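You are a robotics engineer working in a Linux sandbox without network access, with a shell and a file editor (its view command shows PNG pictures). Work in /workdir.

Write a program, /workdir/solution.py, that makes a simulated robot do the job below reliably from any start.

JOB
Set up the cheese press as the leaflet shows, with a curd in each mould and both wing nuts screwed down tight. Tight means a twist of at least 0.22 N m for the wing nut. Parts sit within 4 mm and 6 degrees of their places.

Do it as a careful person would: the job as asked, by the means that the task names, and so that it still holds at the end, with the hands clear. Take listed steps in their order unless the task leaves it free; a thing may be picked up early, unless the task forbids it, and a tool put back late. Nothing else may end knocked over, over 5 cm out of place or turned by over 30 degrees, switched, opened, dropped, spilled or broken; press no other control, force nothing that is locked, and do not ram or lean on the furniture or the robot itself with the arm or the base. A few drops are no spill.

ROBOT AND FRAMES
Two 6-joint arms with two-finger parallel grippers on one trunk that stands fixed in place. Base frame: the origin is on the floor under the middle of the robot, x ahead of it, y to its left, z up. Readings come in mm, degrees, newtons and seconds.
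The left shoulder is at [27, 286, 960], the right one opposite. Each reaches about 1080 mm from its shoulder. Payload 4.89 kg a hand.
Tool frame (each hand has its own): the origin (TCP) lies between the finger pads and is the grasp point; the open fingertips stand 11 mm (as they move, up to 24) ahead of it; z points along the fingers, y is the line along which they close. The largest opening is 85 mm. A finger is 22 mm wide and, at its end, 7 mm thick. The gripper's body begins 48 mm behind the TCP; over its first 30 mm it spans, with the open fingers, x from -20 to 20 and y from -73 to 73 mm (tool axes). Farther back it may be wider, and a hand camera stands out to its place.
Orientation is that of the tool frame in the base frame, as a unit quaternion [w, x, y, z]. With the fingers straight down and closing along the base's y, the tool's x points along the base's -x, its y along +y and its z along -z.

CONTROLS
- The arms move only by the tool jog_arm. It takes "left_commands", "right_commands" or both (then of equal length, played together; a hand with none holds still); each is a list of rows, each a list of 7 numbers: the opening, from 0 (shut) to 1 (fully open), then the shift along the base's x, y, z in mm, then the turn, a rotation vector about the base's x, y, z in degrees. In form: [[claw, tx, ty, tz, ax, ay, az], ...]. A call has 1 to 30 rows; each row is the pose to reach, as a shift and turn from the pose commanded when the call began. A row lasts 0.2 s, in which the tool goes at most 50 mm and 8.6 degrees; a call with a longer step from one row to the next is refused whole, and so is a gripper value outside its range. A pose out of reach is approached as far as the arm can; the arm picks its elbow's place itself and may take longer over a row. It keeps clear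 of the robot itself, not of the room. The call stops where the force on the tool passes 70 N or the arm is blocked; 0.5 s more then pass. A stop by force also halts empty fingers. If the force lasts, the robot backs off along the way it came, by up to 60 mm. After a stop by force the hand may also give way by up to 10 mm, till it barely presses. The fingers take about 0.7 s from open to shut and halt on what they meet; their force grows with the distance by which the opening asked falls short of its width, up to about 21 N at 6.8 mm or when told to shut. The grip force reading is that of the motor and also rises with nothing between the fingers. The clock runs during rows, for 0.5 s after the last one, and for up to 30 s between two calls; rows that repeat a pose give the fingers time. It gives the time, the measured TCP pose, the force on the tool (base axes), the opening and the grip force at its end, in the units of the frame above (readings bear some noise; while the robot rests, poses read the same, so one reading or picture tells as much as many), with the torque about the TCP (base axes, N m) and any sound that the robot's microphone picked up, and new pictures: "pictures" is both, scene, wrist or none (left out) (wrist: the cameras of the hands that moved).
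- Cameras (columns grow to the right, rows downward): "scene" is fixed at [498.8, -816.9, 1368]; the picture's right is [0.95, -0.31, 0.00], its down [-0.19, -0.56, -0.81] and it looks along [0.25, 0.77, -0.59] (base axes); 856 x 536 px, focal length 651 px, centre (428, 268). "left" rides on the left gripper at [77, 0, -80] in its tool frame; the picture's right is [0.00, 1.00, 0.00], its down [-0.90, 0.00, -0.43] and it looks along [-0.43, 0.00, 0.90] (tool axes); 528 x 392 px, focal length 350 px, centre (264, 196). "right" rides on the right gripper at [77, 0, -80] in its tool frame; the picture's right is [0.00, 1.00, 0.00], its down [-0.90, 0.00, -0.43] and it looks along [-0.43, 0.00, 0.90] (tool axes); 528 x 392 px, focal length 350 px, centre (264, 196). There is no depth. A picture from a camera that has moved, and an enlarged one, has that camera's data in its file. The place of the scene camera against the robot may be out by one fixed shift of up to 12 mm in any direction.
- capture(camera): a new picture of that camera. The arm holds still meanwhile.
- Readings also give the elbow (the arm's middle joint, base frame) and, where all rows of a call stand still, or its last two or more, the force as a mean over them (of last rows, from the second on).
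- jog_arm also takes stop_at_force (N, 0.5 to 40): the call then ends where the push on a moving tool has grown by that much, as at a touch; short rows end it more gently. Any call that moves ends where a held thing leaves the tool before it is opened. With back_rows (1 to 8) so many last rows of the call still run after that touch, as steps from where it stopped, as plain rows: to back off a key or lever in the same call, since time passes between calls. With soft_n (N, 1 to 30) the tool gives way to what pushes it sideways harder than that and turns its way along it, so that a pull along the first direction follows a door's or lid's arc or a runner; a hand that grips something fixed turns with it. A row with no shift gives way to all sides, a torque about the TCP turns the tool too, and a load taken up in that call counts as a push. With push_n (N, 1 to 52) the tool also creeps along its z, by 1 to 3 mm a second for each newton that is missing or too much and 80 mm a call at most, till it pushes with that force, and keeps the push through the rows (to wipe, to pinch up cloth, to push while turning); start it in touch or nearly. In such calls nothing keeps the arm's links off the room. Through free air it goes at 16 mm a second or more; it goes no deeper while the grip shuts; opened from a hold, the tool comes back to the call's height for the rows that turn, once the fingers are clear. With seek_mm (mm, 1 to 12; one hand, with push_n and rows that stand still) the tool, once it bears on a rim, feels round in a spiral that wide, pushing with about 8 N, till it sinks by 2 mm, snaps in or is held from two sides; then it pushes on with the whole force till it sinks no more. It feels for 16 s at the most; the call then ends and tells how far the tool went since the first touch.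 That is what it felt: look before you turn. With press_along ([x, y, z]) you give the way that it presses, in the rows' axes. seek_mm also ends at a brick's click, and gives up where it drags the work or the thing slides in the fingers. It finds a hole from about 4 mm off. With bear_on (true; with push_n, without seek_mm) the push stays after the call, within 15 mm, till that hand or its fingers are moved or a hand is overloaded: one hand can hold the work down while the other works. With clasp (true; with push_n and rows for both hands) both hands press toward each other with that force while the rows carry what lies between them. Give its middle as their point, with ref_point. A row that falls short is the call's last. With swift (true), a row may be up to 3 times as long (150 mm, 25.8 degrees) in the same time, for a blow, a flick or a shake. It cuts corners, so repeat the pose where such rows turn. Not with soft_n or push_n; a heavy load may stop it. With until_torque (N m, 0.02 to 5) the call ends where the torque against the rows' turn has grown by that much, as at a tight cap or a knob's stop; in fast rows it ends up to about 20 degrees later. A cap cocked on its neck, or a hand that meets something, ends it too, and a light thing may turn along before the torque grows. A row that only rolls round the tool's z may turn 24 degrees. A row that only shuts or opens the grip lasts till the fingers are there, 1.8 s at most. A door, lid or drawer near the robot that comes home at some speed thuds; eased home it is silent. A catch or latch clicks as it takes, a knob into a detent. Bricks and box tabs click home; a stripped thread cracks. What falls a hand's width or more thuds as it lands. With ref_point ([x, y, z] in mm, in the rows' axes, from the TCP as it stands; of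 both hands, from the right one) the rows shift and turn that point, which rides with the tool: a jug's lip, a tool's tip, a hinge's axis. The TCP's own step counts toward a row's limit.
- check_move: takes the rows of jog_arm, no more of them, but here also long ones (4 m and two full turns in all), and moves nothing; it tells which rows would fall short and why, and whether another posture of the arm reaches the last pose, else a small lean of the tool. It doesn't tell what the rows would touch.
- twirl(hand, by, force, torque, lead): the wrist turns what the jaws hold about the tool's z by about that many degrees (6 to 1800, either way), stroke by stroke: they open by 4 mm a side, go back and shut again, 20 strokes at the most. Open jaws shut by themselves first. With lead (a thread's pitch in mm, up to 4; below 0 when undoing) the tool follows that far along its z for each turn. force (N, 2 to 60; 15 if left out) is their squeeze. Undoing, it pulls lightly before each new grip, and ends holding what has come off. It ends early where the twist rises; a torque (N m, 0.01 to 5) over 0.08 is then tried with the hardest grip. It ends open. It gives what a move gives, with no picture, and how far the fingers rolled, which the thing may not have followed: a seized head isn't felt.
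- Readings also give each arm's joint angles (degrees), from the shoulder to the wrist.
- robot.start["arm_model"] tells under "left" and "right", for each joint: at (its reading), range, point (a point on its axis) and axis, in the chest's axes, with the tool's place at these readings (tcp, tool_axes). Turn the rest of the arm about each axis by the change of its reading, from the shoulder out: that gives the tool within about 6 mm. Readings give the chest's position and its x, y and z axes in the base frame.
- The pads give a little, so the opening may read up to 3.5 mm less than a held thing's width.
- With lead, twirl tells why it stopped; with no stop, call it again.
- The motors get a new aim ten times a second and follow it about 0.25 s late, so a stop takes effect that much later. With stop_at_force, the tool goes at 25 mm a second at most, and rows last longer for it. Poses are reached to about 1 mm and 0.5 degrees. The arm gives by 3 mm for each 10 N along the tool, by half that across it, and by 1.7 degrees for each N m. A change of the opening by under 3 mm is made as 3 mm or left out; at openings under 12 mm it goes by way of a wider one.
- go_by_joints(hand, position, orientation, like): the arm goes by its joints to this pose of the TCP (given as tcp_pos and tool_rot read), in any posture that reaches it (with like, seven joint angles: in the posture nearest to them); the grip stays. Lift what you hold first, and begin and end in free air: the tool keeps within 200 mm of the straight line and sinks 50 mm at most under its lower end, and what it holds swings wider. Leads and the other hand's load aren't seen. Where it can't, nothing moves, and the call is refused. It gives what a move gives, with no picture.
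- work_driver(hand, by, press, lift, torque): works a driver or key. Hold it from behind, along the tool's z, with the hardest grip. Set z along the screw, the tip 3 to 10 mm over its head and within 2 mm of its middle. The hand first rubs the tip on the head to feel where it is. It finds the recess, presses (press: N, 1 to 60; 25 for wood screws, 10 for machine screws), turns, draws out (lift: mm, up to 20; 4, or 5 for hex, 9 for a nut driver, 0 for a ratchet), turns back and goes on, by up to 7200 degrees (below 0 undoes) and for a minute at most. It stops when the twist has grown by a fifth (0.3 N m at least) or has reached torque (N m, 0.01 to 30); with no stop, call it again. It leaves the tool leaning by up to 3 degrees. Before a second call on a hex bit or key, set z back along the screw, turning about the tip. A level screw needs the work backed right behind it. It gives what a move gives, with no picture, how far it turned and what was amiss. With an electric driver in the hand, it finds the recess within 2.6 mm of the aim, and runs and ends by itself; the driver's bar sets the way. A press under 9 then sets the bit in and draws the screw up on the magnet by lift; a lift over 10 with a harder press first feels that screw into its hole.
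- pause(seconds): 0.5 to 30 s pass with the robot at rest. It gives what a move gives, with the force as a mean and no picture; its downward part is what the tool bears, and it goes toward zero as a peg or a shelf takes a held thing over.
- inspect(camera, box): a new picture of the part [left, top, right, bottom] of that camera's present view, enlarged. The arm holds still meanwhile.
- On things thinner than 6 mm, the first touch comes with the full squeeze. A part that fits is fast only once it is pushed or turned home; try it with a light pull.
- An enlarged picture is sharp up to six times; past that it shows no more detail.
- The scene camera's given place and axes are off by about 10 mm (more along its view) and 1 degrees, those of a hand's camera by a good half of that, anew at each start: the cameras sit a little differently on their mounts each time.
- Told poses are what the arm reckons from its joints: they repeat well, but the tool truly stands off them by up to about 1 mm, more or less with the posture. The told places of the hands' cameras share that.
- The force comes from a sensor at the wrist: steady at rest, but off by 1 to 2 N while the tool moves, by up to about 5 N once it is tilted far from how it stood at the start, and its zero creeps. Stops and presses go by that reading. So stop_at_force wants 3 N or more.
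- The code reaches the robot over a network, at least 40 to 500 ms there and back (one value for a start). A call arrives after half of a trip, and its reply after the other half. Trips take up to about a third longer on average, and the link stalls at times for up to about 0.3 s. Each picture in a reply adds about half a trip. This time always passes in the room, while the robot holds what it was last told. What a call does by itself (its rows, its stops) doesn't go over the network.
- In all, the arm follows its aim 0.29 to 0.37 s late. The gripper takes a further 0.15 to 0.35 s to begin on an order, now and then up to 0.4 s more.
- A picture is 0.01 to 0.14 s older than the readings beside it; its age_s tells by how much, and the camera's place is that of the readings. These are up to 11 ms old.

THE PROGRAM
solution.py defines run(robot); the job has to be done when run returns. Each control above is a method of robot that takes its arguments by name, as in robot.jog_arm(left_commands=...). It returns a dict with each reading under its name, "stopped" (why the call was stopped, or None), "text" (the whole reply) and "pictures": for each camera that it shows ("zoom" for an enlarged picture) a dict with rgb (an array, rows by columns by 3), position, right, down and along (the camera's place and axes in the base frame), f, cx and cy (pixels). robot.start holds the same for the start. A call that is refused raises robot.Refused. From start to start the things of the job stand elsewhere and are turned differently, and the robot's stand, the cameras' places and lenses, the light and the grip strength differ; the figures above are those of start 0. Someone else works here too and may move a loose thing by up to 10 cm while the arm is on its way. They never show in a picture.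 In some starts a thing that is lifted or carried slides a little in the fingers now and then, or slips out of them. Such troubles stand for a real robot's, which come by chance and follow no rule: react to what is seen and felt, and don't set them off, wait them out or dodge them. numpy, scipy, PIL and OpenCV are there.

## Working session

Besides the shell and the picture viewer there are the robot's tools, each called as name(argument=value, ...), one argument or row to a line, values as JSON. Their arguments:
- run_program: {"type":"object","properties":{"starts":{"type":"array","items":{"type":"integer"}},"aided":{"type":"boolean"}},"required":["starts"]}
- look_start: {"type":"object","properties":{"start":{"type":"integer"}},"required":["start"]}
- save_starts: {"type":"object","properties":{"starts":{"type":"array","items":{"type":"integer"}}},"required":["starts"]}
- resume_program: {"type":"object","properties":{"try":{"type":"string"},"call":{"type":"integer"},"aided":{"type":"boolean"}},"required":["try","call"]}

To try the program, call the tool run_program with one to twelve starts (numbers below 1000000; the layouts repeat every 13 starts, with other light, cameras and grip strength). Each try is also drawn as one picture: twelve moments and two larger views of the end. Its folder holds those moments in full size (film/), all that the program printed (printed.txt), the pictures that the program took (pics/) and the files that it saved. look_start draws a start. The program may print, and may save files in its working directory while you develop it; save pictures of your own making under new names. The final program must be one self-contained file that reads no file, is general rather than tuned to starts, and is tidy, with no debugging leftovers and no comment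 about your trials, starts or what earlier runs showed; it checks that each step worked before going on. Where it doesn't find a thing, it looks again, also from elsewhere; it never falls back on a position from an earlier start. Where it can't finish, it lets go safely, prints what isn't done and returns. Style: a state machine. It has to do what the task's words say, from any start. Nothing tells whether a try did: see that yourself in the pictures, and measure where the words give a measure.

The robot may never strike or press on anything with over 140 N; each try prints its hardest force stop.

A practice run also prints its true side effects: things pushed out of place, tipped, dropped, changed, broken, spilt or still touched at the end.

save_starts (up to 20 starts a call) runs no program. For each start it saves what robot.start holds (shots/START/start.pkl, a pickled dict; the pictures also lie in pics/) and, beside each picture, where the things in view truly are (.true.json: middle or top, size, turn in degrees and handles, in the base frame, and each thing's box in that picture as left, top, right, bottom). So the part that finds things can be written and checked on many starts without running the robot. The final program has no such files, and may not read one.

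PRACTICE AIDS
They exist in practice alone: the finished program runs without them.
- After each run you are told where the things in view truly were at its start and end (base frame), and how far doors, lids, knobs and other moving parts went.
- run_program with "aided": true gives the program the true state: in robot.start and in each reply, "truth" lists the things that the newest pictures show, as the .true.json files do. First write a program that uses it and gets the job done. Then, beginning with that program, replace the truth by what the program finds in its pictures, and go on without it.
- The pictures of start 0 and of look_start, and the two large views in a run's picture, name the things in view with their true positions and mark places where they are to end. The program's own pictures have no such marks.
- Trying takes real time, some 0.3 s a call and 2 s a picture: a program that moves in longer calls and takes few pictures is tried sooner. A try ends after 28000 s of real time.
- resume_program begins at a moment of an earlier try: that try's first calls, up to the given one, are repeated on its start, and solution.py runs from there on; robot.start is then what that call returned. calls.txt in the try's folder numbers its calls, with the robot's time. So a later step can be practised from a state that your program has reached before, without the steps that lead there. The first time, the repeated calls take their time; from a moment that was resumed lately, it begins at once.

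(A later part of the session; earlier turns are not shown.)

```bash
cd /workdir/dev; cat f_plan.py g_arm.py
```

```text
# ---------------------------------------------------------------- planning

LINK_RADIUS = 68.0
BACK_OFF = 45.0
ROUTE_MARGIN = 20.0
TALLEST_PART = 75.0
DRAG_LENGTH = 25.0


class Trouble(Exception):
    """A step did not work out."""


def lean_of(tools):
    return 180 - tilt(tools)


def backed(tools, by):
    return shifted(tools, -by * tools[..., :3, 2])


def lowest_point(tools, balls):
    return np.min(apply(tools, balls[:, :3])[..., 2] - balls[:, 3], axis=-1)


def clearance(arm, tools, balls, solids):
    """For each tool pose, the least gap between the solids and the balls and links that ride with it, up to 40."""
    centres = np.concatenate([apply(tools, balls[:, :3]), arm.kinematics.solve(tools)[2]], axis=1)
    radii = np.r_[balls[:, 3], np.full(centres.shape[1] - len(balls), LINK_RADIUS)]
    out = np.full(len(tools), 40.0)
    for solid in solids:
        near = solid.distance(tools[:, :3, 3])[:, None] - np.linalg.norm(centres[:1] - tools[0, :3, 3], axis=2) - radii
        some = near.min(0) < 40
        if some.any():
            out = np.minimum(out, np.min(solid.distance(centres[:, some]) - radii[some], axis=1))
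    return out


def rate(arm, tools, others, balls, solids):
    """What it costs to have the hand at each of the tools, inf where it can't be there or at the poses in others."""
    spare = np.min([arm.kinematics.spare(t) for t in [tools] + others], axis=0)
    gap = np.where(spare > 4, 40.0, -1.0)
    for poses in [tools] + others:
        left = gap > 0
        if left.any():
            gap[left] = np.minimum(gap[left], clearance(arm, poses[left], balls, solids))
    return np.where(gap > 0, np.maximum(30 - spare, 0) / 15 + np.maximum(6 - gap, 0) / 6, np.inf)


class Grasp:
    """One way to take a thing: the tool pose, the thing's pose in the tool frame, and the fingers' openings."""

    def __init__(self, arm, tool, held, width, opening, cost, family):
        self.arm, self.tool, self.held, self.as_taken = arm, tool, held, held
        self.width, self.opening, self.cost, self.family = width, opening, cost, family
        self.at_ground, self.release = family[0] == "wing tips", None

    @property
    def holds(self):
        return self.arm.width > max(self.width - 6, 3)

    @property
    def balls(self):
        return hand_balls(self.opening, self.width)


def pinch_options(thing, pinch):
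    """Tool poses for a pinch, also a little askew, with the held poses, costs and family of each, and the width."""
    spin, option, askew = grid(range(len(thing.kind.spins)), range(len(pinch.tools)), (0, -6, 6, -12, 12)).T
    option = option.astype(int)
    local = thing.kind.spins[spin.astype(int)] @ pinch.tools[option]
    point = pose(position=apply(inverse(pinch.tools[option]), pinch.point))
    tools = thing.place @ local @ point @ pose(turn(askew[:, None] * X)) @ inverse(point)
    costs = pinch.costs[option] + np.abs(askew) / 3 + np.abs(tools[:, 2, 1]) * 3
    return tools, inverse(local), costs, option, pinch.width


def wing_tip_options(scene, nut):
    """The same for a nut that rests on both its wing tips: the jaws shut level, just over the ground."""
    upper_face = 1.6 * np.sign(nut.place[2, 1])
    tips = apply(nut.place, [(x, upper_face, z) for x in (-WING_SPAN / 2, WING_SPAN / 2) for z in (16, 18)])
    width = np.linalg.norm((tips[2] - tips[0])[:2]) + 0.5
    side, lean, aside = grid((-90, 90), np.arange(-50, 51, 5), np.arange(-9, 10, 1.5)).T
    tools = hand_pose(apply(nut.place, (0, 0, 18)), heading(nut.place[:3, 0]) + side)
    tools = tools @ pose(turn(lean[:, None] * Y)) @ pose(position=aside[:, None] * X - pad_tip(width) * Z)
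    tools = shifted(tools, (scene.ground(tips).max() + 0.2 - lowest_point(tools, hand_balls(width)))[:, None] * Z)
    on_pad = apply(inverse(tools), tips)
    margin = np.minimum(pad_tip(width) - on_pad[..., 2], 10.5 - np.abs(on_pad[..., 0])).min(1)
    costs = np.where(margin > 0.8, 2 * np.maximum(4 - margin, 0) + np.abs(aside) / 10, np.inf)
    return tools, inverse(tools) @ nut.place, costs, lean + 4 * side, width


def grasps(scene, arm, thing):
    """The cheapest feasible grasp of each family; grasps of one family hold the thing alike."""
    batches = {number: pinch_options(thing, pinch) for number, pinch in enumerate(thing.kind.pinches)}
    if thing.kind is NUT and 108 < tilt(thing.place) < 135 and abs(thing.place[2, 0]) < 0.2:
        batches["wing tips"] = wing_tip_options(scene, thing)
    others, own, best = scene.obstacles([thing]), thing.solids(), {}
    for name, (tools, helds, costs, families, width) in batches.items():
        likely = (lean_of(tools) < 66) & (np.abs(tools[:, 2, 1]) < 0.55) & np.isfinite(costs)
        tools, helds, costs, families = tools[likely], helds[likely], costs[likely], families[likely]
        for room, extra in ((7.0, 0.0), (3.5, 1.5)) if likely.any() else ():
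            opening = width + 2 * room
            balls, way_in = hand_balls(opening, width), [backed(tools, d) for d in (15, 30, BACK_OFF)]
            ways = way_in + [shifted(tools, 40 * Z), shifted(way_in[2], 50 * Z)]
            total = costs + extra + lean_of(tools) / 25 + rate(arm, tools, ways, balls, others)
            for k in np.argsort(total)[:np.isfinite(total).sum()]:
                family = name, families[k]
                if family not in best or total[k] < best[family].cost:
                    if clearance(arm, tools[k:k + 1], balls, own)[0] > 0:
                        best[family] = Grasp(arm, tools[k], helds[k], width, opening, total[k], family)
    return list(best.values())


def best_placing(scene, grasp, thing, goals, costs=0.0, rise=25.0, most_lean=66.0, floor=-np.inf, most_drop=10.0):
    """The cheapest of the goals for a held thing, as cost and tool pose. The fingertips stay above floor, even if
    the thing has to drop a little."""
    tools = goals @ inverse(grasp.held)
    lowest = apply(tools, grasp.balls[:, :3])[..., 2].min(1)
    drop = np.maximum(floor - lowest, 0)
    likely = (lean_of(tools) < most_lean) & (drop < most_drop)
    if not likely.any():
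        return np.inf, None
    tools, costs = shifted(tools, np.outer(drop, Z))[likely], (costs + 5 * drop / most_drop)[likely]
    ways = [shifted(tools, h * Z) for h in (rise / 2, rise + 5)] + [backed(tools, d) for d in (20, BACK_OFF)]
    total = costs + lean_of(tools) / 20 + rate(grasp.arm, tools, ways, grasp.balls, scene.obstacles([thing]))
    return total.min(), tools[np.argmin(total)]


def free_spots(scene, arms, thing, reserved):
    """A few places on the board with room round them, with their costs."""
    kind = thing.kind
    xs, ys = (np.arange(-half, half + 1, 15.0) for half in BOARD_HALF - min(kind.radius, 40) - 12)
    spots = apply(scene.board.place, grid(xs, ys, [BOARD_THICKNESS]))
    room = np.min([solid.distance(spots + h * Z) for h in (5, 25)
                   for solid in scene.solids([thing]) + scene.board.solids() + reserved], axis=0) - kind.radius
    reach = np.min([arm.kinematics.spare(arm.facing(spots + 100 * Z)) for arm in arms], axis=0)
    costs = np.maximum(70 - room, 0) / 15 + np.linalg.norm(spots - thing.middle, axis=1) / 150 + np.maximum(60 - reach, 0) / 20
    costs[(room < 12) | (reach < 0)] = np.inf
    chosen = []
    while len(chosen) < 6 and np.isfinite(costs.min()):
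        chosen.append((spots[np.argmin(costs)], costs.min()))
        costs[np.linalg.norm(spots - chosen[-1][0], axis=1) < 40] = np.inf
    return chosen


def ways_to_set_down(kind, grasp):
    """The turns in which a held thing may be let go, with their costs. Upright or nearly so is best. A nut that
    can't be stood up is tipped onto both its wings, which makes them easy to grip."""
    closing = unit(grasp.held[1, :3] * (1, 1, 0))
    steepest = 32 if kind is NUT else 24 if kind.tumbled else 8
    ways = [(turn(pitch * closing), abs(pitch) / 8) for pitch in range(-steepest, steepest + 1, 8)]
    if kind is NUT:
        ways += [(turn(k * pitch * X) @ turn(roll * Z), 20 + 8 * (roll != 0) + abs(roll) / 20) for k in (-1, 1)
                 for pitch, roll in ((118, 0), (90, -22), (90, 22), (90, -50), (90, 50))]
    elif kind.tumbled:
        ways += [(turn(pitch * closing), 12.0) for pitch in (-90, 90)]
    return ways


def best_setting_down(scene, grasp, thing, spots):
    """Where and how to put a held thing on the board, as cost and tool pose."""
    kind, goals, costs = thing.kind, [], []
    for rotation, way_cost in ways_to_set_down(kind, grasp):
        if lean_of(pose(rotation) @ inverse(grasp.held)) > 66:
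            continue
        rotations = turn(np.arange(0.0, 360, 20)[:, None] * Z) @ rotation
        lift = -np.min(kind.hull @ rotation[2])
        for spot, spot_cost in spots:
            goals.append(pose(rotations, spot + lift * Z - (rotations @ kind.middle) * (1, 1, 0)))
            costs.append(spot_cost + way_cost + 2 * rotations[:, :, 2] @ unit(spot - grasp.arm.kinematics.root))
    if not goals:
        return np.inf, None
    floor = scene.table + BOARD_THICKNESS + 0.9 if kind is NUT else -np.inf
    return best_placing(scene, grasp, thing, np.concatenate(goals), np.concatenate(costs), floor=floor)


def room_for_turning(arm, points):
    """Solids that take in an arm whose upright hand turns right round at each of the points."""
    at = lambda point, solid: solid.moved(pose(position=point))
    hands = [at(point, rod(*size)) for point in points for size in ((70, -40, 300), (130, 30, 150))]
    return hands + [at(point, rod(90, -90, 90)) for point in arm.kinematics.solve(arm.facing(points))[2].reshape(-1, 3)]


def touching_poses(arm, spots, leans, solids, way=np.zeros(3)):
    """Tool poses with the shut fingers just over one of the spots, and what each costs if it then moves by way."""
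    spot, yaw, side, lean = grid(range(len(spots)), np.arange(0, 360, 45), np.arange(0, 360, 30), leans).T
    spots, balls = spots[spot.astype(int)], hand_balls(0)
    tools = backed(hand_pose(spots, yaw, lean[:, None] * bearing(side)), pad_tip(0))
    tools = shifted(tools, (spots[:, 2] + 6 - lowest_point(tools, balls))[:, None] * Z)
    ways = [shifted(tools, way), backed(tools, BACK_OFF), shifted(backed(tools, BACK_OFF), 50 * Z)]
    return tools, rate(arm, tools, ways, balls, solids) + lean / 50


def pressing_pose(scene, arm, keep_out):
    """A tool pose from which the shut fingers can bear on the base where it lies on the board, or None."""
    base = scene.all(BASE)[0]
    spots = apply(base.place, grid((-95, -50, 0, 50, 95), (-52, 52), [BASE_TOP]))
    tools, costs = touching_poses(arm, spots, (25, 40, 55), scene.obstacles())
    tips = apply(tools, pad_tip(0) * Z)
    costs += np.abs(apply(inverse(base.place), tips)[:, 0]) / 100
    left = np.isfinite(costs) & within(scene.board.place, BOARD_HALF - 5, tips)
    gaps = np.zeros(len(tools))
    if left.any():
        gaps[left] = clearance(arm, tools[left], hand_balls(0), keep_out)
    costs += np.where(gaps > 0, (40 - gaps) / 20, np.inf)
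    return tools[np.argmin(costs)] if np.isfinite(costs.min()) else None


def plan_drag(scene, arm, thing):
    """A tool pose from which the shut fingers can bear on a thing, and the way along which it gets more room."""
    kind, outline = thing.kind, apply(thing.place, thing.kind.hull)
    spots = thing.middle + DRAG_LENGTH * bearing(np.arange(0, 360, 15))
    levels, rings = scene.ground(spots), scene.ground(spots[:, None] + (kind.radius + 12) * bearing(np.arange(0, 360, 10)))
    room = np.min([solid.distance(spots) for solid in scene.solids([thing]) + scene.board.solids()], axis=0) - kind.radius
    costs = 10 * np.mean(rings != levels[:, None], axis=1) + np.maximum(40 - room, 0) / 8
    costs += np.maximum(30 - arm.kinematics.spare(arm.facing(spots + 60 * Z)), 0) / 40
    costs[levels > outline[:, 2].min() + 5] = np.inf
    way = spots[np.argmin(costs)] - thing.middle
    top = np.r_[apply(thing.place, (0, 0, 7) if kind is NUT else kind.middle)[:2], outline[:, 2].max()]
    tools, costs = touching_poses(arm, top[None], (0, 15, 30, 45), scene.obstacles([thing]), way - 7 * Z)
    if not np.isfinite(costs.min()):
        raise Trouble(f"no way to take the {kind.name}")
    return tools[np.argmin(costs)], way


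def route(scene, arm, goal, balls, leave_out=(), step=35.0):
    """Tool poses that lead to goal: up, across no higher than what lies on the way demands, and down."""
    line = np.concatenate([arm.tool[None], arm.kinematics.between(arm.tool, goal, 15)])
    lifts = np.arange(0.0, max(scene.table + 400 - line[:, 2, 3].min(), 60), 15)
    ladder = shifted(np.repeat(line[:, None], len(lifts), 1), lifts[:, None] * Z).reshape(-1, 4, 4)
    for _ in range(3):
        short = np.maximum(3 + arm.kinematics.overreach(ladder), 0)
        ladder = shifted(ladder, -short[:, None] * unit((ladder[:, :3, 3] - arm.kinematics.root) * (1, 1, 0)))
    gaps = clearance(arm, ladder, balls, scene.obstacles(leave_out)).reshape(len(line), -1)
    ladder = ladder.reshape(len(line), -1, 4, 4)
    under_way = np.minimum(apart(line, line[0]), apart(line, goal)) > 60
    over_parts = lowest_point(ladder[under_way], balls) - scene.table - TALLEST_PART
    gaps[under_way] = np.minimum(gaps[under_way], over_parts + ROUTE_MARGIN)
    tight = gaps < np.minimum(ROUTE_MARGIN, gaps[:, -1:] - 0.1)
    if gaps[:, -1].min() < 8:
        raise Trouble("no way to get the hand there")
    needed = np.where(tight.any(1), len(lifts) - np.argmax(tight[:, ::-1], axis=1), 0)
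    heights = ndimage.maximum_filter1d(np.where(needed > 0, line[:, 2, 3] + lifts[needed], 0), 5, mode="nearest")
    heights = np.minimum(np.maximum.accumulate(heights), np.maximum.accumulate(heights[::-1])[::-1])
    for k in np.r_[1:len(line), len(line) - 2:-1:-1]:
        heights[k] = max(heights[k], heights[max(k - 1, 0):k + 2].max() - 20)
    rungs = np.clip(np.ceil((heights - line[:, 2, 3] - 0.01) / 15), 0, len(lifts) - 1).astype(int)
    legs = [np.concatenate([line[:1], ladder[0, :rungs[0] + 1]]), ladder[np.arange(len(line)), rungs],
            np.concatenate([ladder[-1, rungs[-1]::-1], goal[None]])]
    rows = [thinned(arm, leg, step) for leg in legs if len(leg) > 2 or np.ptp(leg, axis=0).max() > 1e-6]
    return np.concatenate([np.concatenate([leg, leg[-1:]]) for leg in rows])[:-1]


def thinned(arm, poses, step):
    """The same way in rows that the arm accepts: short steps are merged where it runs straight, long ones split."""
    rows, last, angle = [], poses[0], min(step / 3, 8.0)
    for k in range(1, len(poses)):
        ahead = poses[min(k + 1, len(poses) - 1)]
        legs = poses[k, :3, 3] - last[:3, 3], ahead[:3, 3] - poses[k, :3, 3]
        swing = np.linalg.norm(turn_vector(ahead[:3, :3] @ last[:3, :3].T))
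        bends = np.linalg.norm(legs[0]) + np.linalg.norm(legs[1]) > np.linalg.norm(sum(legs)) + 2
        if k == len(poses) - 1 or np.linalg.norm(sum(legs)) > step or swing > angle - 0.5 or bends:
            rows.append(arm.kinematics.between(last, poses[k], step, angle))
            last = poses[k]
    return np.concatenate(rows)


def viewpoint(scene, arm, target, distance, unlike=()):
    """A tool pose from which the camera sees the target, from another side than the directions in unlike."""
    yaw, lean, extra = grid(np.arange(0, 360, 20), (0, 10, 20, 30), (0, 50, 100)).T
    outward = unit((target - arm.kinematics.root) * (1, 1, 0))
    tools = hand_pose((0, 0, 0), yaw, lean[:, None] * np.cross(outward, Z))
    sight = tools[:, :3, :3] @ MOUNT[:3, 2]
    tools = shifted(tools, target - apply(tools, MOUNT[:3, 3]) - (distance + extra[:, None]) * sight)
    balls = hand_balls(85) + (0, 0, 0, 15)
    swing = np.abs(arm.kinematics.solve(tools)[1] - arm.kinematics.solve(arm.tool)[1])
    costs = rate(arm, tools, [], balls, scene.obstacles()) + lean / 30 + extra / 50 + swing / 120
    for other in unlike:
        costs += np.maximum(45 - np.degrees(np.arccos(np.clip(sight @ other, -1, 1))), 0) / 6
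    for k in np.argsort(costs)[:min(np.isfinite(costs).sum(), 30)]:
        front = target - 45 * sight[k]
        costs[k] += 4 * hidden(front[None], apply(tools[k], MOUNT[:3, 3]), scene.solids(), 5.0)[0]
    return costs.min(), tools[np.argmin(costs)]


def base_sites(scene, post_arm, pocket_arm):
    """Poses for the base, its present one first, and for each the cost: inf where the arms can't work on it."""
    x, y, yaw = grid(np.arange(-160, 161, 10), np.arange(-120, 61, 10), np.arange(-60, 61, 15)).T
    places = scene.board.place @ pose(turn(yaw[:, None] * Z), np.c_[x, y, np.full(len(x), BOARD_THICKNESS)])
    base = scene.all(BASE)[0]
    places = np.concatenate([base.place[None], places])
    reach = lambda arm, x, z: np.min([arm.kinematics.spare(arm.facing(apply(places, (k * x, 0, z)))) for k in (-1, 1)], axis=0)
    posts, pockets = reach(post_arm, POST_X, POST_TOP + 50), reach(pocket_arm, POCKET_X, 150)
    corners = apply(inverse(scene.board.place) @ places, grid(BASE_HALF[0] * np.array([-1, 1]), BASE_HALF[1] * np.array([-1, 1]), [0]))
    overhang = np.maximum(np.abs(corners[..., :2]) - BOARD_HALF, 0).max((1, 2))
    costs = np.maximum(40 - posts, 0) / 10 + np.maximum(25 - pockets, 0) / 15 + overhang / 10 + apart(places, base.place) / 150
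    return places, np.where((posts > 8) & (pockets > -25) & (overhang < 35), costs, np.inf)


def gaps_to_base(places, points):
    """For each pose of the base, the least level gap between its slab and the points."""
    beyond = np.abs(apply(inverse(places), points)[..., :2]) - BASE_HALF
    return np.linalg.norm(np.maximum(beyond, 0), axis=2).min(1)


# ---------------------------------------------------------------- an arm

FULL_OPENING = 85.0


class Arm:
    """One arm with its gripper and camera."""

    def __init__(self, robot, side):
        self.robot, self.side, self.sign = robot, side, 1 if side == "left" else -1
        self.kinematics, self.camera = Kinematics(robot.start, side), Camera()
        self.home = hand_pose(self.kinematics.root + (360, self.sign * 10, 130))
        self.asked = FULL_OPENING
        self.lens = robot.start["pictures"][side]
        self.note(robot.start)

    def note(self, reply):
        w, x, y, z = reply[self.side + "_tool_rot"]
        self.tool = pose(Rotation.from_quat([x, y, z, w]).as_matrix(), reply[self.side + "_tcp_pos"])
        self.width = reply[self.side + "_width"]
        self.force, self.torque = np.array(reply[self.side + "_ft_force"]), np.array(reply[self.side + "_wrist_torque"])

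    def facing(self, points):
        """Upright tool poses at the points, with the wrist in the middle of its range."""
        return hand_pose(points, heading(points - self.kinematics.root))

    def play(self, poses, **options):
        """Moves through the poses. Returns why that ended early, or None."""
        for first in range(0, len(poses), 30):
            part = poses[first:first + 30]
            rows = np.c_[np.full(len(part), self.asked / FULL_OPENING), part[:, :3, 3] - self.tool[:3, 3],
                         turn_vector(part[:, :3, :3] @ self.tool[:3, :3].T)]
            reply = self.robot.jog_arm(**{self.side + "_commands": rows.round(3).tolist()}, **options)
            self.note(reply)
            if reply["stopped"]:
                return reply["stopped"]
        return None

    @property
    def parked(self):
        return self.miss(self.home) < 20

    def miss(self, goal):
        """How far the tool is from a pose, a degree counting as 2 mm."""
        return np.linalg.norm(np.r_[goal[:3, 3] - self.tool[:3, 3], 2 * turn_vector(goal[:3, :3] @ self.tool[:3, :3].T)])

    def follow(self, poses):
        """Moves through free air and makes sure that the tool arrives."""
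        goal = poses[-1]
        stopped = self.play(np.concatenate([poses, goal[None]]))
        if not stopped and self.miss(goal) > 2.5:
            stopped = self.play(self.kinematics.between(self.tool, goal, 10))
        if stopped or self.miss(goal) > 8:
            raise Trouble(f"the {self.side} hand did not arrive ({stopped})")

    def move(self, goal, step=15.0):
        self.follow(self.kinematics.between(self.tool, goal, step))

    def feel(self, goal, force, slow=5.0):
        """Moves straight to goal, the last stretch slowly, until it meets that force. Returns the way left, or None."""
        way = goal[:3, 3] - self.tool[:3, 3]
        near = shifted(goal, -unit(way) * min(slow, np.linalg.norm(way)))
        poses = np.concatenate([self.kinematics.between(self.tool, near, 4.5), self.kinematics.between(near, goal, 1.2)])
        if self.play(poses, stop_at_force=force):
            return float((goal[:3, 3] - self.tool[:3, 3]) @ unit(way))
        return None

    def press(self, poses, force, **options):
        """Moves through the poses while it bears down with that force."""
        self.play(poses, push_n=force, press_along=[0, 0, -1], **options)

    def wrist_roll(self, tool=None):
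        return float(self.kinematics.solve(self.tool if tool is None else tool)[1])

    def roll(self, angle, rate, sink=0.0, **options):
        """Turns the upright hand about its own axis, clockwise from above, sinking as it goes."""
        count = int(np.ceil(abs(angle) / rate))
        share = np.arange(1, count + 1)[:, None] / max(count, 1)
        return self.play(shifted(self.tool @ pose(turn(share * angle * Z)), -share * sink * Z), **options) if count else None

    def set_fingers(self, opening):
        self.asked = float(np.clip(opening, 0, FULL_OPENING))
        self.play(self.tool[None])

    def look(self):
        return View(self.robot.capture(camera=self.side)["pictures"][self.side], self.camera, self.width)

    def zoom(self, points, border=12.0):
        """An enlarged picture that holds the points."""
        local = apply(inverse(self.tool @ MOUNT @ self.camera.fix), points)
        depth, middle = np.maximum(local[:, 2:], 20), np.array([self.lens["cx"], self.lens["cy"]])
        pixels, pad = middle + self.lens["f"] * local[:, :2] / depth, self.lens["f"] * border / depth
        low, high = np.clip((pixels - pad).min(0), 0, 2 * middle - 60), np.clip((pixels + pad).max(0), 60, 2 * middle)
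        box = np.r_[low, np.maximum(high, low + 40)]
        reply = self.robot.inspect(camera=self.side, box=[int(round(v)) for v in box])
        return View(reply["pictures"]["zoom"], self.camera, self.width)
```

```bash
cd /workdir/dev; sed -n 1,340p h_job.py
```

```text
# ---------------------------------------------------------------- the job

LIKELY_HEIGHT = 742.0
BAR_TOP, PITCH, SNUG, TIGHT = 174.0, 1.25, 0.12, 0.35
WING_OPENING, FORK_OPENING, FORK_PLAY = WING_SPAN + 14, 22.0, 25.0
MOST_ROLL, HOLDING_FORCE, DRAGGING_FORCE = 155.0, 20.0, 4.0
MOST_STEPS, MOST_HANDLINGS, MOST_REVIEWS, MOST_TROUBLES, MOST_STROKES = 900, 60, 14, 25, 100
# Where a part that sticks on its way in is tried next: along and across the camera's view.
PECKS = ((0, 0), (1.3, 0), (-1.3, 0), (0, 1.3), (0, -1.3), (2.6, 0), (-2.6, 0))


class Seat:
    """A place in the press: its kind of part, x and height on the base, how far the part sinks past the rim, how far
    the hand may lean, and from how high the part finds its own way down."""

    def __init__(self, kind, x, z, depth, most_lean, free_fall=4.0):
        self.kind, self.x, self.z, self.depth, self.most_lean, self.free_fall = kind, x, z, depth, most_lean, free_fall
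        self.on_post, self.thing, self.snug, self.tight = z + depth == POST_TOP, None, False, False


def seats_in_order():
    pockets, posts = (-POCKET_X, POCKET_X), (-POST_X, POST_X)
    return ([Seat(PAN, 0, 28, 5, 42, 2.25)] + [Seat(MOULD, x, 32, 13, 22) for x in pockets]
            + [Seat(CURD, x, 32, 58, 22, 15) for x in pockets] + [Seat(FOLLOWER, x, 80, 10, 32) for x in pockets]
            + [Seat(WOODEN_BAR, 0, 118, 76, 15)] + [Seat(SPRING, x, 132, 62, 22, 42) for x in posts]
            + [Seat(RED_BAR, 0, 162, 32, 15)] + [Seat(NUT, x, 182, 12, 22) for x in posts])


class Job:
    """The state machine. Each state is a method that returns the next one."""

    def __init__(self, robot):
        self.robot, self.arms = robot, [Arm(robot, "left"), Arm(robot, "right")]
        self.scene, self.seats = None, seats_in_order()
        self.thing = self.seat = self.site = self.grasp = self.taken_from = self.last_seen = None
        self.worker = self.holder = None
        self.arm, self.views, self.failed = self.arms[0], [], []
        self.steps = self.handlings = self.drags = self.losses = self.reviews = 0
        self.troubles = self.mishaps = self.strokes = 0

    def run(self):
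        state = self.survey
        while state:
            self.steps += 1
            try:
                state = self.finish() if self.steps == MOST_STEPS else state()
            except (Trouble, self.robot.Refused) as trouble:
                print("Trouble:", trouble)
                self.troubles += 1
                state = self.recover if self.troubles < MOST_TROUBLES and self.steps < MOST_STEPS else self.finish
                if self.troubles > MOST_TROUBLES + 2:
                    state = self.report

    @property
    def base(self):
        return self.scene.all(BASE)[0]

    def placed(self):
        return [seat.thing for seat in self.seats if seat.thing]

    def loose(self, *kinds):
        return [thing for thing in self.scene.things if thing.kind in kinds and thing not in self.placed()]

    def nearest_arm(self, things):
        middle = np.mean([thing.middle for thing in things], axis=0)
        return min(self.arms, key=lambda arm: np.linalg.norm(middle - arm.kinematics.root))

    # -------------------------------------------------------------- moving and looking

    def park(self, arm):
        if not arm.parked:
            arm.follow(route(self.scene, arm, arm.home, swept_hand(arm.width), step=45))

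    def travel(self, arm, goal, opening=FULL_OPENING):
        """Takes a hand to a pose, with what it holds, after the other one has got out of the way."""
        if not self.holder:
            self.park(self.arms[arm is self.arms[0]])
        self.arm = arm
        if self.grasp:
            balls = np.vstack([hand_balls(self.grasp.width), self.thing.kind.balls(self.grasp.held)])
            arm.follow(route(self.scene, arm, goal, balls, [self.thing], 6 if self.thing.kind is BASE else 25))
        else:
            arm.asked = opening
            arm.follow(route(self.scene, arm, goal, swept_hand(max(opening, arm.width)), step=45))

    def overview(self, arm, target, yaw, lean=0.0):
        """A picture of the target from high above, the hand leaning outward as far as its reach demands."""
        outward = np.cross(unit((target - arm.kinematics.root) * (1, 1, 0)), Z)
        tools = hand_pose((0, 0, 0), yaw, np.arange(lean, 45, 3)[:, None] * outward)
        cameras = tools @ MOUNT
        tools = shifted(tools, target - cameras[:, :3, 3] - 400 * cameras[:, :3, 2])
        tools[:, 2, 3] = np.maximum(tools[:, 2, 3], target[2] + 270)
        goal = tools[np.argmax(np.minimum(arm.kinematics.spare(tools), 10))]
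        if self.scene:
            self.travel(arm, goal)
        else:
            arm.move(goal, 45)
        return arm.look()

    def sweep(self, turn_by=0.0):
        """Pictures of the whole board and what is round it."""
        views = []
        for arm in sorted(self.arms, key=lambda arm: arm.parked):
            for x, y, yaw, lean in ((270, -40, 0, 0), (290, 60, -80, 10), (40, 90, -85, 15), (20, -30, 0, 0),
                                    (60, 20, 65, 10), (270, 50, 80, 10)):
                target = apply(self.scene.board.place, (-arm.sign * x, y, BOARD_THICKNESS))
                views.append(self.overview(arm, target, arm.sign * yaw + turn_by, lean))
        return views

    def close_look(self, thing, unlike=(), border=20.0):
        """An enlarged picture of a thing by the better placed camera, from another side than the views in unlike."""
        sights = [view.place[:3, 2] for view in unlike]
        options = [(*viewpoint(self.scene, arm, thing.middle, 270, sights), arm) for arm in self.arms]
        near = self.nearest_arm([thing])
        cost, tool, arm = min(options, key=lambda o: o[0] + 2 * (o[2] is not near) + 1.5 * o[2].parked)
        if not np.isfinite(cost):
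            raise Trouble(f"no view of the {thing.kind.name}")
        self.travel(arm, tool)
        return arm.zoom(apply(thing.place, thing.kind.hull), border)

    def move_press(self, place):
        """Notes that the base stands at place, and with it all that is fitted."""
        change = place @ inverse(self.base.place)
        self.base.place = place
        for thing in self.placed():
            thing.place = change @ thing.place

    def find_missing(self, views):
        """Searches for the parts that are not known, first where and as they are likely to lie."""
        searches = [(kind, 130 * (kind is not WOODEN_BAR), False) for kind in PARTS] + [(kind, 130, True) for kind in PARTS]
        for kind, margin, thorough in searches:
            wanted = kind.count - len(self.scene.all(kind))
            if wanted:
                self.scene.search(kind, views, wanted, margin, thorough)

    # -------------------------------------------------------------- states: finding and choosing

    def survey(self):
        """Finds the board and the base, calibrates the hand cameras, and finds the parts."""
        self.scene, views = None, []
        for arm in self.arms:
            target = np.array([790, arm.sign * 260, LIKELY_HEIGHT])
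            own = [self.overview(arm, target, arm.sign * yaw + 10 * self.troubles) for yaw in (-30, 30)]
            arm.camera.balance(own)
            views += own
            if arm is self.arms[0]:
                arm.move(arm.home, 45)
        board = rough_board(views, LIKELY_HEIGHT)
        if board is None:
            raise Trouble("the board is not in sight")
        self.scene = Scene(board)
        views += self.sweep()
        for arm in self.arms:
            own = [view for view in views if view.camera is arm.camera]
            arm.camera.balance(own)
            calibrate_on_fingers(arm.camera, own)
        self.scene.board.place = rough_board(views, LIKELY_HEIGHT)
        if not self.scene.settle(views):
            raise Trouble("the base is not in sight")
        self.find_missing(views)
        return self.choose

    def review(self):
        """Looks everything over again, each time from elsewhere, and with care where a thing was last seen."""
        self.reviews += 1
        views = self.sweep((0, 25, -25)[self.reviews % 3])
        if self.last_seen:
            arm, spot = self.nearest_arm([self.last_seen]), np.r_[self.last_seen.middle[:2], LIKELY_HEIGHT]
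            views += [self.overview(arm, spot, heading(spot - arm.kinematics.root) + yaw) for yaw in (-75, 0, 75)]
        places = [self.base.place] + [thing.place for thing in Scene(self.scene.board.place).search(BASE, views, 1, 60)]
        fits = []
        for place in places:
            self.move_press(max(place @ BASE.spins, key=lambda spun: spun[:3, 0] @ places[0][:3, 0]))
            fits.append(self.scene.refit(self.base, views, (6, 6, 0.3, 0.02, 0.02, 4)))
        self.move_press(max(fits, key=lambda base: base.support).place)
        self.scene.things = [thing for thing in self.scene.things if thing not in self.loose(*PARTS)]
        self.find_missing(views)
        return self.choose

    def choose(self):
        """Picks the next thing to move: the base and what is in its way, then the parts in the leaflet's order."""
        self.thing = self.seat = self.site = None
        self.mishaps = 0
        empty = [seat for seat in self.seats if not seat.thing]
        if not empty:
            return self.hold_base
        if any(len(self.scene.all(kind)) < kind.count for kind in PARTS) and self.reviews < 2:
            return self.review
        if self.handlings > MOST_HANDLINGS:
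            return self.finish
        if not self.loose(empty[0].kind):
            return self.review if self.reviews < MOST_REVIEWS else self.finish
        if len(empty) == len(self.seats):
            self.thing = self.plan_site()
        if not self.thing:
            candidates = self.loose(empty[0].kind)
            self.thing = min(candidates, key=lambda t: tilt(t.place) + np.linalg.norm(t.middle - self.base.middle) / 10)
            root = self.nearest_arm(candidates).kinematics.root
            self.seat = max((seat for seat in empty if seat.kind is empty[0].kind),
                            key=lambda seat: np.linalg.norm(apply(self.base.place, (seat.x, 0, 0)) - root))
        return self.locate

    def plan_site(self):
        """Chooses where the base is to stand. Returns what has to be moved for that, or None."""
        loose = self.loose(*PARTS)
        post_arm, pocket_arm = (self.nearest_arm(self.scene.all(kind) or loose) for kind in (NUT, MOULD))
        places, costs = base_sites(self.scene, post_arm, pocket_arm)
        if np.isfinite(costs[0]):
            return None
        places, costs = places[np.isfinite(costs)], costs[np.isfinite(costs)]
        gaps = np.array([gaps_to_base(places, thing.kind.balls(thing.place)[:, :3]) for thing in loose])
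        costs += np.sum(np.maximum(45 - gaps, 0) / 15 + 20 * (gaps < 10), axis=0)
        costs += 100 * (gaps_to_base(places, apply(self.scene.board.place, BOARD.surface)) < 10)
        best = np.argmin(costs)
        self.site = places[best]
        return loose[np.argmin(gaps[:, best])] if gaps[:, best].min() < 10 else self.base

    def locate(self):
        """Takes a close look at the thing, and a second one if it doesn't stand level."""
        self.views = [self.close_look(self.thing)]
        if tilt(self.thing.place) > 1:
            self.views.append(self.close_look(self.thing, self.views))
        if not self.scene.measure(self.thing, self.views):
            return self.lose_track
        if tilt(self.thing.place) < 3:
            self.scene.let_settle(self.thing)
        return self.take

    def lose_track(self):
        print(f"The {self.thing.kind.name} is not where it was.")
        self.last_seen = self.thing
        self.losses += 1
        return self.review if self.thing.kind is BASE or self.losses % 4 == 0 else self.look_nearby

    def look_nearby(self):
        """Searches for the thing round the place where it was, from three sides."""
        thing, views = self.thing, []
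        for _ in range(3):
            views.append(self.close_look(thing, views, 110))
        self.scene.things.remove(thing)
        return self.choose if self.scene.search(thing.kind, views, 1, 200, True) else self.review

    # -------------------------------------------------------------- states: taking and setting down

    def goal(self, seat):
        """Where a part belongs, and the part that it sits in, if any, each as last seen."""
        host = {MOULD: PAN, CURD: MOULD, FOLLOWER: MOULD}.get(seat.kind)
        goal = self.base.place @ pose(position=(seat.x, 0, seat.z))
        for other in self.seats:
            if other.kind is host and other.x in (0, seat.x):
                offset = other.thing.place[:3, 3] - apply(self.base.place, (other.x, 0, 0))
                return shifted(goal, offset * (1, 1, 0)), other.thing
        return goal, None

    def rim(self, seat):
        return self.base.place[2, 3] + seat.z + seat.depth

    def final_placing(self, grasp):
        """Cost and tool pose for putting the thing straight where it belongs."""
        kind, seat = self.thing.kind, self.seat
        if kind is BASE:
            return best_placing(self.scene, grasp, self.thing, self.site @ kind.spins, most_lean=20)
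        if not seat:
            return np.inf, None
        spins = MOULD.spins if kind is NUT else kind.spins
        floor = self.rim(seat) + 2.5 if kind is CURD else -np.inf
        return best_placing(self.scene, grasp, self.thing, self.goal(seat)[0] @ spins, 0.0, seat.depth + 15,
                            seat.most_lean, floor, 40)

    def spots(self, arms):
        reserved = [] if self.site is None else Thing(BASE, self.site).solids()
        return free_spots(self.scene, arms, self.thing, reserved)

    def plan_grasp(self):
        """The best grasp that takes the thing to its place or, failing that, to a better one on the board, or None."""
        options = [grasp for arm in self.arms for grasp in grasps(self.scene, arm, self.thing)]
        for grasp in options:
            grasp.cost += 1.5 * grasp.arm.parked + 1.5 * self.failed.count((self.thing.kind, grasp.family))
        options.sort(key=lambda grasp: grasp.cost)
        spots = {arm: self.spots([arm]) for arm in self.arms}
        for placing in (self.final_placing, lambda g: best_setting_down(self.scene, g, self.thing, spots[g.arm])):
            best, least = None, np.inf
            for grasp in options:
                cost, grasp.release = placing(grasp) if grasp.cost < least else (np.inf, None)
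                if grasp.cost + cost < least:
                    best, least = grasp, grasp.cost + cost
            if best:
                return best
        return None

    def take(self):
        """Grips the thing, after a last look at it, and lifts it."""
        self.handlings += 1
        thing, grasp = self.thing, self.plan_grasp()
        if not grasp:
            return self.drag
        arm, before = grasp.arm, Thing(thing.kind, thing.place)
        self.travel(arm, backed(grasp.tool, BACK_OFF), grasp.opening)
        view = arm.zoom(apply(thing.place, thing.kind.hull))
        now = self.scene.refit(thing, [view])
        if now.score < 0.35:
            return self.lose_track
        if np.linalg.norm(now.middle - before.middle) > 4:
            thing.place = now.place
            return self.locate
        self.views = [old for old in self.views if old.camera is arm.camera] + [view]
        self.scene.measure(thing, self.views)
        if thing.kind.turned(before.place, thing.place) > 4:
            return self.take
        tool = shifted(grasp.tool, (thing.middle - before.middle) * (1, 1, not grasp.at_ground))
        if not self.grip(grasp, tool):
            print(f"The fingers did not get the {thing.kind.name}.")
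            self.failed.append((thing.kind, grasp.family))
            arm.set_fingers(grasp.opening)
            arm.move(backed(arm.tool, BACK_OFF))
            self.mishaps += 1
            return self.locate if self.mishaps < 2 else self.lose_track
        self.grasp, self.taken_from = grasp, thing.place
        if grasp.at_ground:
            return self.stand_up
        arm.move(shifted(arm.tool, (15 if thing.kind is BASE else 25) * Z), 6)
        return self.carry

    def drag(self):
        """Draws a small thing that can't be gripped where it lies to a place with more room."""
        thing, arm = self.thing, self.nearest_arm([self.thing])
        self.drags += 1
        if thing.kind.radius > 40:
            raise Trouble(f"no way to take the {thing.kind.name}")
        tool, way = plan_drag(self.scene, arm, thing)
        self.travel(arm, backed(tool, BACK_OFF), 0)
        arm.move(tool)
        if arm.feel(shifted(tool, -14 * Z), 3, 14) is not None:
            arm.press(arm.kinematics.between(arm.tool, shifted(arm.tool, way), 2.5), DRAGGING_FORCE)
            thing.place = shifted(thing.place, way)
        arm.move(shifted(arm.tool, 30 * Z))
        self.last_seen = thing
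        return self.look_nearby
```

```bash
cd /workdir/dev; sed -n 341,670p h_job.py
```

```text
    def stand_up(self):
        """Puts a fallen nut on its foot. It creeps out of a grip at the very fingertips, so this is one move."""
        self.travel(self.arm, shifted(self.grasp.release, 1.0 * Z))
        self.let_go()
        return self.check_set_down

    def grip(self, grasp, tool):
        """Brings the fingers round the thing, feeling for the ground if need be, and shuts them. Returns success."""
        arm = grasp.arm
        if (arm.feel(tool, 5) or 0) > 2.5:
            return False
        if grasp.at_ground:
            advance = (pad_tip(grasp.width) - pad_tip(arm.width)) * -tool[2, 2]
            arm.feel(shifted(tool, -(advance + 4) * Z), 3, 12)
            tool = shifted(tool, np.clip(arm.tool[2, 3] + advance + 0.9 - tool[2, 3], -1.5, 1.5) * Z)
            arm.move(shifted(tool, -0.4 * Z), 2)
        arm.set_fingers(grasp.width - 2.5 if self.thing.kind is CURD else 0)
        grasp.held = grasp.as_taken = shifted(grasp.held, (inverse(arm.tool) @ tool)[:3, 3] * (1, 0, 1))
        return -4.5 < arm.width - grasp.width < 3

    def look_at_held(self, also=np.zeros((0, 3))):
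        """Finds how the thing sits in the fingers; it may have slid or turned. Returns the picture."""
        grasp, kind = self.grasp, self.thing.kind
        if not grasp.holds:
            raise Trouble(f"the {kind.name} has left the fingers")
        self.thing.place = self.arm.tool @ grasp.held
        view = self.arm.zoom(np.vstack([apply(self.thing.place, kind.hull), also]), 15)
        if kind is BASE:
            best, slid = self.scene.refit(self.thing, [view], (6, 6, 2, 1, 1, 8), 30), True
        else:
            best, slid = fit_in_hand(kind, view, grasp.as_taken, grasp.width)
        if best.support < 0.35:
            raise Trouble(f"the {kind.name} doesn't show in the fingers")
        grasp.held, self.thing.place = inverse(view.tool) @ best.place, best.place
        if slid:
            grasp.as_taken = grasp.held
        return view

    def carry(self):
        """Sees how the thing is held, and takes it to its place if it can go there."""
        self.look_at_held()
        cost, tool = self.final_placing(self.grasp)
        if not np.isfinite(cost):
            return self.set_aside
        if self.thing.kind is BASE:
            return self.set_down(tool)
        self.travel(self.arm, self.looking_pose(tool))
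        return self.fit_in

    def set_aside(self):
        """Puts the thing on a free spot of the board, from where it can be taken in a better way, or else back."""
        user = self.nearest_arm([self.base] + self.loose(self.thing.kind))
        spots = self.spots([self.arm, user]) or self.spots([self.arm])
        cost, tool = best_setting_down(self.scene, self.grasp, self.thing, spots)
        if not np.isfinite(cost):
            cost, tool = best_placing(self.scene, self.grasp, self.thing, self.taken_from[None])
        if not np.isfinite(cost):
            raise Trouble(f"no place to put the {self.thing.kind.name}")
        return self.set_down(tool)

    def set_down(self, tool):
        """Takes the thing to where this tool pose puts it, and lowers it unless it has shifted on the way."""
        self.travel(self.arm, shifted(tool, 20 * Z))
        planned = apply(self.arm.tool @ self.grasp.held, self.thing.kind.hull)
        self.look_at_held()
        if np.abs(apply(self.thing.place, self.thing.kind.hull) - planned).max() > 12:
            return self.carry
        self.lower_and_let_go()
        return self.check_set_down

    def lower_and_let_go(self):
        thing, arm = self.thing, self.arm
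        gap = self.scene.gap(thing.kind, arm.tool @ self.grasp.held, leave_out=thing)[0]
        arm.feel(shifted(arm.tool, -(gap + 8) * Z), 6 if thing.kind is BASE else 3, 12)
        self.let_go()

    def let_go(self):
        self.thing.place = self.arm.tool @ self.grasp.held
        self.arm.set_fingers(self.grasp.opening)
        self.grasp = None
        self.arm.move(backed(self.arm.tool, BACK_OFF))

    def check_set_down(self):
        """Sees where the thing has come to stand."""
        thing = self.thing
        self.scene.let_settle(thing)
        views = [self.close_look(thing)]
        if thing.kind is BASE:
            views.append(self.close_look(thing, views))
        if not self.scene.measure(thing, views):
            return self.lose_track
        return self.review if self.mishaps else self.choose

    # -------------------------------------------------------------- states: fitting a part

    def over_seat(self, tool):
        """The tool pose raised until the camera sees the seat under the held part."""
        return shifted(tool, (self.rim(self.seat) + (26 if self.seat.on_post else 8) - (tool @ self.grasp.held)[2, 3]) * Z)

    def looking_pose(self, tool):
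        """The same, but beside the posts for a bar, which would hide them."""
        inward = tool[:3, 1] * np.sign(tool[:3, 1] @ (self.arm.kinematics.root - tool[:3, 3]))
        return shifted(self.over_seat(tool), 45 * self.seat.kind.bar * inward)

    def aim(self):
        """Measures the press, the held part and its seat. Returns the pose that the part is to get."""
        seat, arm, thing = self.seat, self.arm, self.thing
        thing.place = arm.tool @ self.grasp.held
        base = self.scene.refit(self.base, [arm.look()], (4, 4, 0.05, 0.02, 0.02, 2))
        if base.support > 0.5:
            self.move_press(base.place)
        goal, host = self.goal(seat)
        if seat.on_post:
            posts = [self.base.place @ pose(position=(x, 0, 0)) for x in ((seat.x,) if seat.x else (-POST_X, POST_X))]
            post = Thing(POST, min(posts, key=lambda place: apart(place, arm.tool @ MOUNT)))
            view = self.look_at_held(apply(post.place, POST.hull))
            found = fit(POST.shape, post.place, [view], (1, 1, 0.4, 0.02, 0.02, 0.02), CLOSE_REACHES, self.scene.solids([self.base]))
            seen = found.support > 0.5 and found.count > 15
            goal = shifted(goal, (found.place[:3, 3] - post.place[:3, 3]) * (seen, seen, 0))
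        else:
            view = self.look_at_held(apply(goal, MOULD.hull))
            seen = host and self.scene.measure(host, [view], (1.5, 1.5, 0.05, 0.02, 0.02, 1), 3)
            goal = self.goal(seat)[0]
        if not seen and base.support <= 0.5:
            raise Trouble("the press is not where it was")
        upright = turn(shortest_turn(thing.place[:3, 2], Z)) @ thing.place[:3, :3]
        if seat.kind.round or seat.kind is NUT:
            return pose(upright, goal[:3, 3])
        return max(goal @ seat.kind.spins, key=lambda place: place[:3, 0] @ upright[:, 0])

    def line_up(self):
        """Brings the part upright over its seat. Returns the tool pose that seats it."""
        seat, grasp, arm = self.seat, self.grasp, self.arm
        for _ in range(3):
            tool = self.aim() @ inverse(grasp.held)
            if arm.miss(self.looking_pose(tool)) < 7:
                break
            others = self.scene.obstacles([self.thing] + self.placed())
            if not np.isfinite(rate(arm, tool[None], [self.over_seat(tool)[None]], grasp.balls - (0, 0, 0, 3), others)[0]):
                raise Trouble(f"the {seat.kind.name} can't go in as it is held")
            arm.move(self.looking_pose(tool), 5)
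        if seat.kind.bar:
            arm.move(self.over_seat(tool), 10)
        return tool

    def fit_in(self):
        """Lowers the part until it rests in its seat, and lets go. A curd is let down the last stretch."""
        seat, grasp, arm = self.seat, self.grasp, self.arm
        for along, across in PECKS:
            tool = shifted(self.line_up(), along * unit(np.cross(arm.tool[:3, 1], Z)))
            if seat.kind.bar:
                tool = turned_about(tool, np.degrees(across / (2 * POST_X)) * Z, apply(tool, MOUNT[:3, 3]))
            else:
                tool = shifted(tool, across * tool[:3, 1])
            arm.move(shifted(tool, (seat.depth + 5) * Z), 6)
            if seat.kind is CURD:
                short = self.rim(seat) + 2.5 - apply(tool, grasp.balls[:, :3])[:, 2].min()
                left = arm.feel(shifted(tool, max(short, 0) * Z), 5) or 0
            else:
                left = (arm.feel(shifted(tool, -3 * Z), 5, 6) or 0) - 3
            if not grasp.holds or left < seat.free_fall:
                place = tool @ grasp.held
                self.let_go()
                self.thing.place = place
                return self.check_fitted
            print(f"The {seat.kind.name} stuck {left:.1f} mm over its seat.")
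            arm.move(self.over_seat(arm.tool), 6)
            arm.move(self.looking_pose(tool), 10)
        raise Trouble(f"the {seat.kind.name} does not go in")

    def check_fitted(self):
        """Looks whether the part sits where it belongs; if that is in doubt, also from two other sides."""
        thing, seat = self.thing, self.seat
        goal = self.goal(seat)[0]
        views = [self.arm.zoom(apply(thing.place, thing.kind.hull))]
        seen = self.scene.refit(thing, views, (2, 2, 0.7, 0.7, 0.7, 3), 3)
        if seen.support < 0.6 or np.linalg.norm(seen.place[:3, 3] - goal[:3, 3]) > 3.5 or tilt(seen.place) > 3:
            views = [self.close_look(thing)]
            views.append(self.close_look(thing, views))
            seen = self.scene.refit(thing, views, (6, 6, 6, 8, 8, 8))
            if seen.score < LEAST_SCORE:
                return self.lose_track
            thing.place = seen.place
            if apart(seen.place, goal) > 4 or abs(seen.place[2, 3] - goal[2, 3]) > 3.5 or tilt(seen.place) > 6:
                print(f"The {thing.kind.name} does not sit right.")
                return self.choose
        upright = turn(shortest_turn(seen.place[:3, 2], Z)) @ seen.place[:3, :3]
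        thing.place = pose(upright, np.r_[seen.place[:2, 3], goal[2, 3]])
        seat.thing, self.last_seen = thing, None
        return self.choose

    # -------------------------------------------------------------- states: the wing nuts

    def nut_seats(self):
        return [seat for seat in self.seats if seat.kind is NUT]

    def hold_base(self):
        """One hand presses the base onto the board, or it would turn with the nuts that the other hand screws down."""
        tops = np.array([seat.thing.middle + 30 * Z for seat in self.nut_seats()])
        self.worker = max(self.arms, key=lambda arm: arm.kinematics.spare(arm.facing(tops)).min())
        arm = self.arms[self.worker is self.arms[0]]
        tool = pressing_pose(self.scene, arm, room_for_turning(self.worker, tops))
        if tool is not None:
            self.travel(arm, backed(tool, BACK_OFF), 0)
            base = self.scene.refit(self.base, [arm.look()], (4, 4, 0.05, 0.02, 0.02, 2))
            if base.support < 0.4 or apart(base.place, self.base.place) > 5:
                raise Trouble("the press is not where it was")
            arm.move(tool)
            if arm.feel(shifted(tool, -22 * Z), 4, 22) is None:
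                raise Trouble("the fingers do not meet the base")
            self.holder = arm
            arm.press(np.array([arm.tool] * 8), HOLDING_FORCE, bear_on=True)
        return self.choose_nut

    def release_base(self):
        arm, self.holder = self.holder, None
        if arm:
            arm.move(shifted(backed(arm.tool, 20), 10 * Z), 6)

    def choose_nut(self):
        """Picks the higher of the nuts that are not tight; they go down in turns, so that the bars stay level."""
        slack = [seat for seat in self.nut_seats() if not seat.tight]
        if not slack or self.strokes > MOST_STROKES:
            return self.finish
        self.seat = max(slack, key=lambda seat: seat.thing.place[2, 3])
        self.thing = self.seat.thing
        return self.reach_nut

    def fork(self):
        """The tool pose, with the wrist wound back, in which the fingers stand beside the hub and behind the wings."""
        place = self.thing.place
        tools = hand_pose(apply(place, (0, 0, 5 + pad_tip(FORK_OPENING))), heading(place[:3, 0]) + np.array([-15, 165]))
        rolls = self.worker.kinematics.solve(tools)[1]
        return tools[np.argmin(np.where(rolls > -MOST_ROLL, rolls, np.inf))]

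    def look_at_nut(self, slack, spread):
        """Corrects the place of the nut on its post."""
        nut = self.thing
        if not self.scene.measure(nut, [self.worker.zoom(apply(nut.place, NUT.hull))], (*slack, 0.05, 0.05, 10), spread):
            raise Trouble("the wing nut is not where it was")

    def reach_nut(self):
        """Brings the open fingers down round the wings."""
        arm = self.worker
        self.travel(arm, shifted(self.fork(), 30 * Z), WING_OPENING)
        self.look_at_nut((1, 1, 0.5), 4)
        arm.move(shifted(self.fork(), 20 * Z))
        if (arm.feel(self.fork(), 5) or 0) > 2.5:
            raise Trouble("the fingers do not get round the wing nut")
        return self.turn_nut

    def turn_nut(self):
        """One stroke of up to half a turn: fast while the nut runs freely, slowly up to the full twist near the bar."""
        arm, seat, nut = self.worker, self.seat, self.thing
        other, = [other for other in self.nut_seats() if other is not seat]
        bar_top = self.base.place[2, 3] + BAR_TOP
        self.strokes += 1
        seat.snug |= nut.place[2, 3] < bar_top + 0.8
        rate, twist = (4, TIGHT) if seat.snug else (15, SNUG)
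        start = arm.wrist_roll()
        angle = min(180 + FORK_PLAY, MOST_ROLL - start, 30 * rate)
        arm.set_fingers(FORK_OPENING)
        resists = "torque" in (arm.roll(angle, rate, PITCH * angle / 360, until_torque=twist) or "")
        turned = max(arm.wrist_roll() - start - FORK_PLAY, 0)
        nut.place = flat_pose(*nut.place[:2, 3], nut.place[2, 3] - PITCH * turned / 360, heading(nut.place[:3, 0]) - turned)
        seat.tight, seat.snug = resists and seat.snug, resists or seat.snug
        other.tight &= turned < 20
        arm.set_fingers(WING_OPENING)
        ahead = nut.place[2, 3] < min(bar_top + 0.8, other.thing.place[2, 3] - 0.3) and not other.tight
        if seat.tight or ahead or self.strokes > MOST_STROKES:
            arm.move(shifted(arm.tool, 30 * Z))
            return self.choose_nut
        return self.wind_back

    def wind_back(self):
        """Turns the open hand back for the next stroke."""
        arm = self.worker
        arm.roll(arm.wrist_roll(self.fork()) - arm.wrist_roll(), 23)
        self.look_at_nut((0.2, 0.2, 0.15), 1)
        if arm.miss(self.fork()) > 2:
            arm.move(self.fork())
        return self.turn_nut

    # -------------------------------------------------------------- states: mishaps and the end

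    def recover(self):
        """Gets the hand free, puts down what it still holds, and has everything looked over."""
        arm = self.arm
        self.mishaps += 1
        self.release_base()
        if not self.scene or not self.scene.all(BASE):
            for arm in self.arms:
                arm.move(arm.home, 45)
            return self.survey
        if self.grasp and self.grasp.holds:
            if self.mishaps < 3:
                arm.move(shifted(arm.tool, 10 * Z), 5)
                return self.set_aside
            self.lower_and_let_go()
        elif self.grasp:
            self.let_go()
            if self.seat and apart(self.thing.place, self.goal(self.seat)[0]) < 25:
                self.thing.place = shifted(self.thing.place, self.goal(self.seat)[0][:3, 3] - self.thing.place[:3, 3])
                return self.check_fitted
        elif arm.tool[2, 3] < self.scene.table + 260:
            arm.set_fingers(max(arm.width, arm.asked, WING_OPENING * (self.strokes > 0)))
            arm.move(backed(arm.tool, BACK_OFF))
        self.last_seen = self.thing
        return self.review

    def finish(self):
        """Leaves the hands empty and clear."""
        self.release_base()
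        if self.grasp:
            self.lower_and_let_go()
        for arm in sorted(self.arms, key=lambda arm: arm is not self.arm) if self.scene else ():
            self.park(arm)
        return self.report

    def report(self):
        undone = [f"a {seat.kind.name} is not fitted" for seat in self.seats if not seat.thing]
        undone += ["a wing nut is not tight" for seat in self.seats if seat.kind is NUT and not seat.tight]
        print("Not done: " + "; ".join(undone) + "." if undone else "The press is set up and both wing nuts are tight.")


def run(robot):
    Job(robot).run()
```

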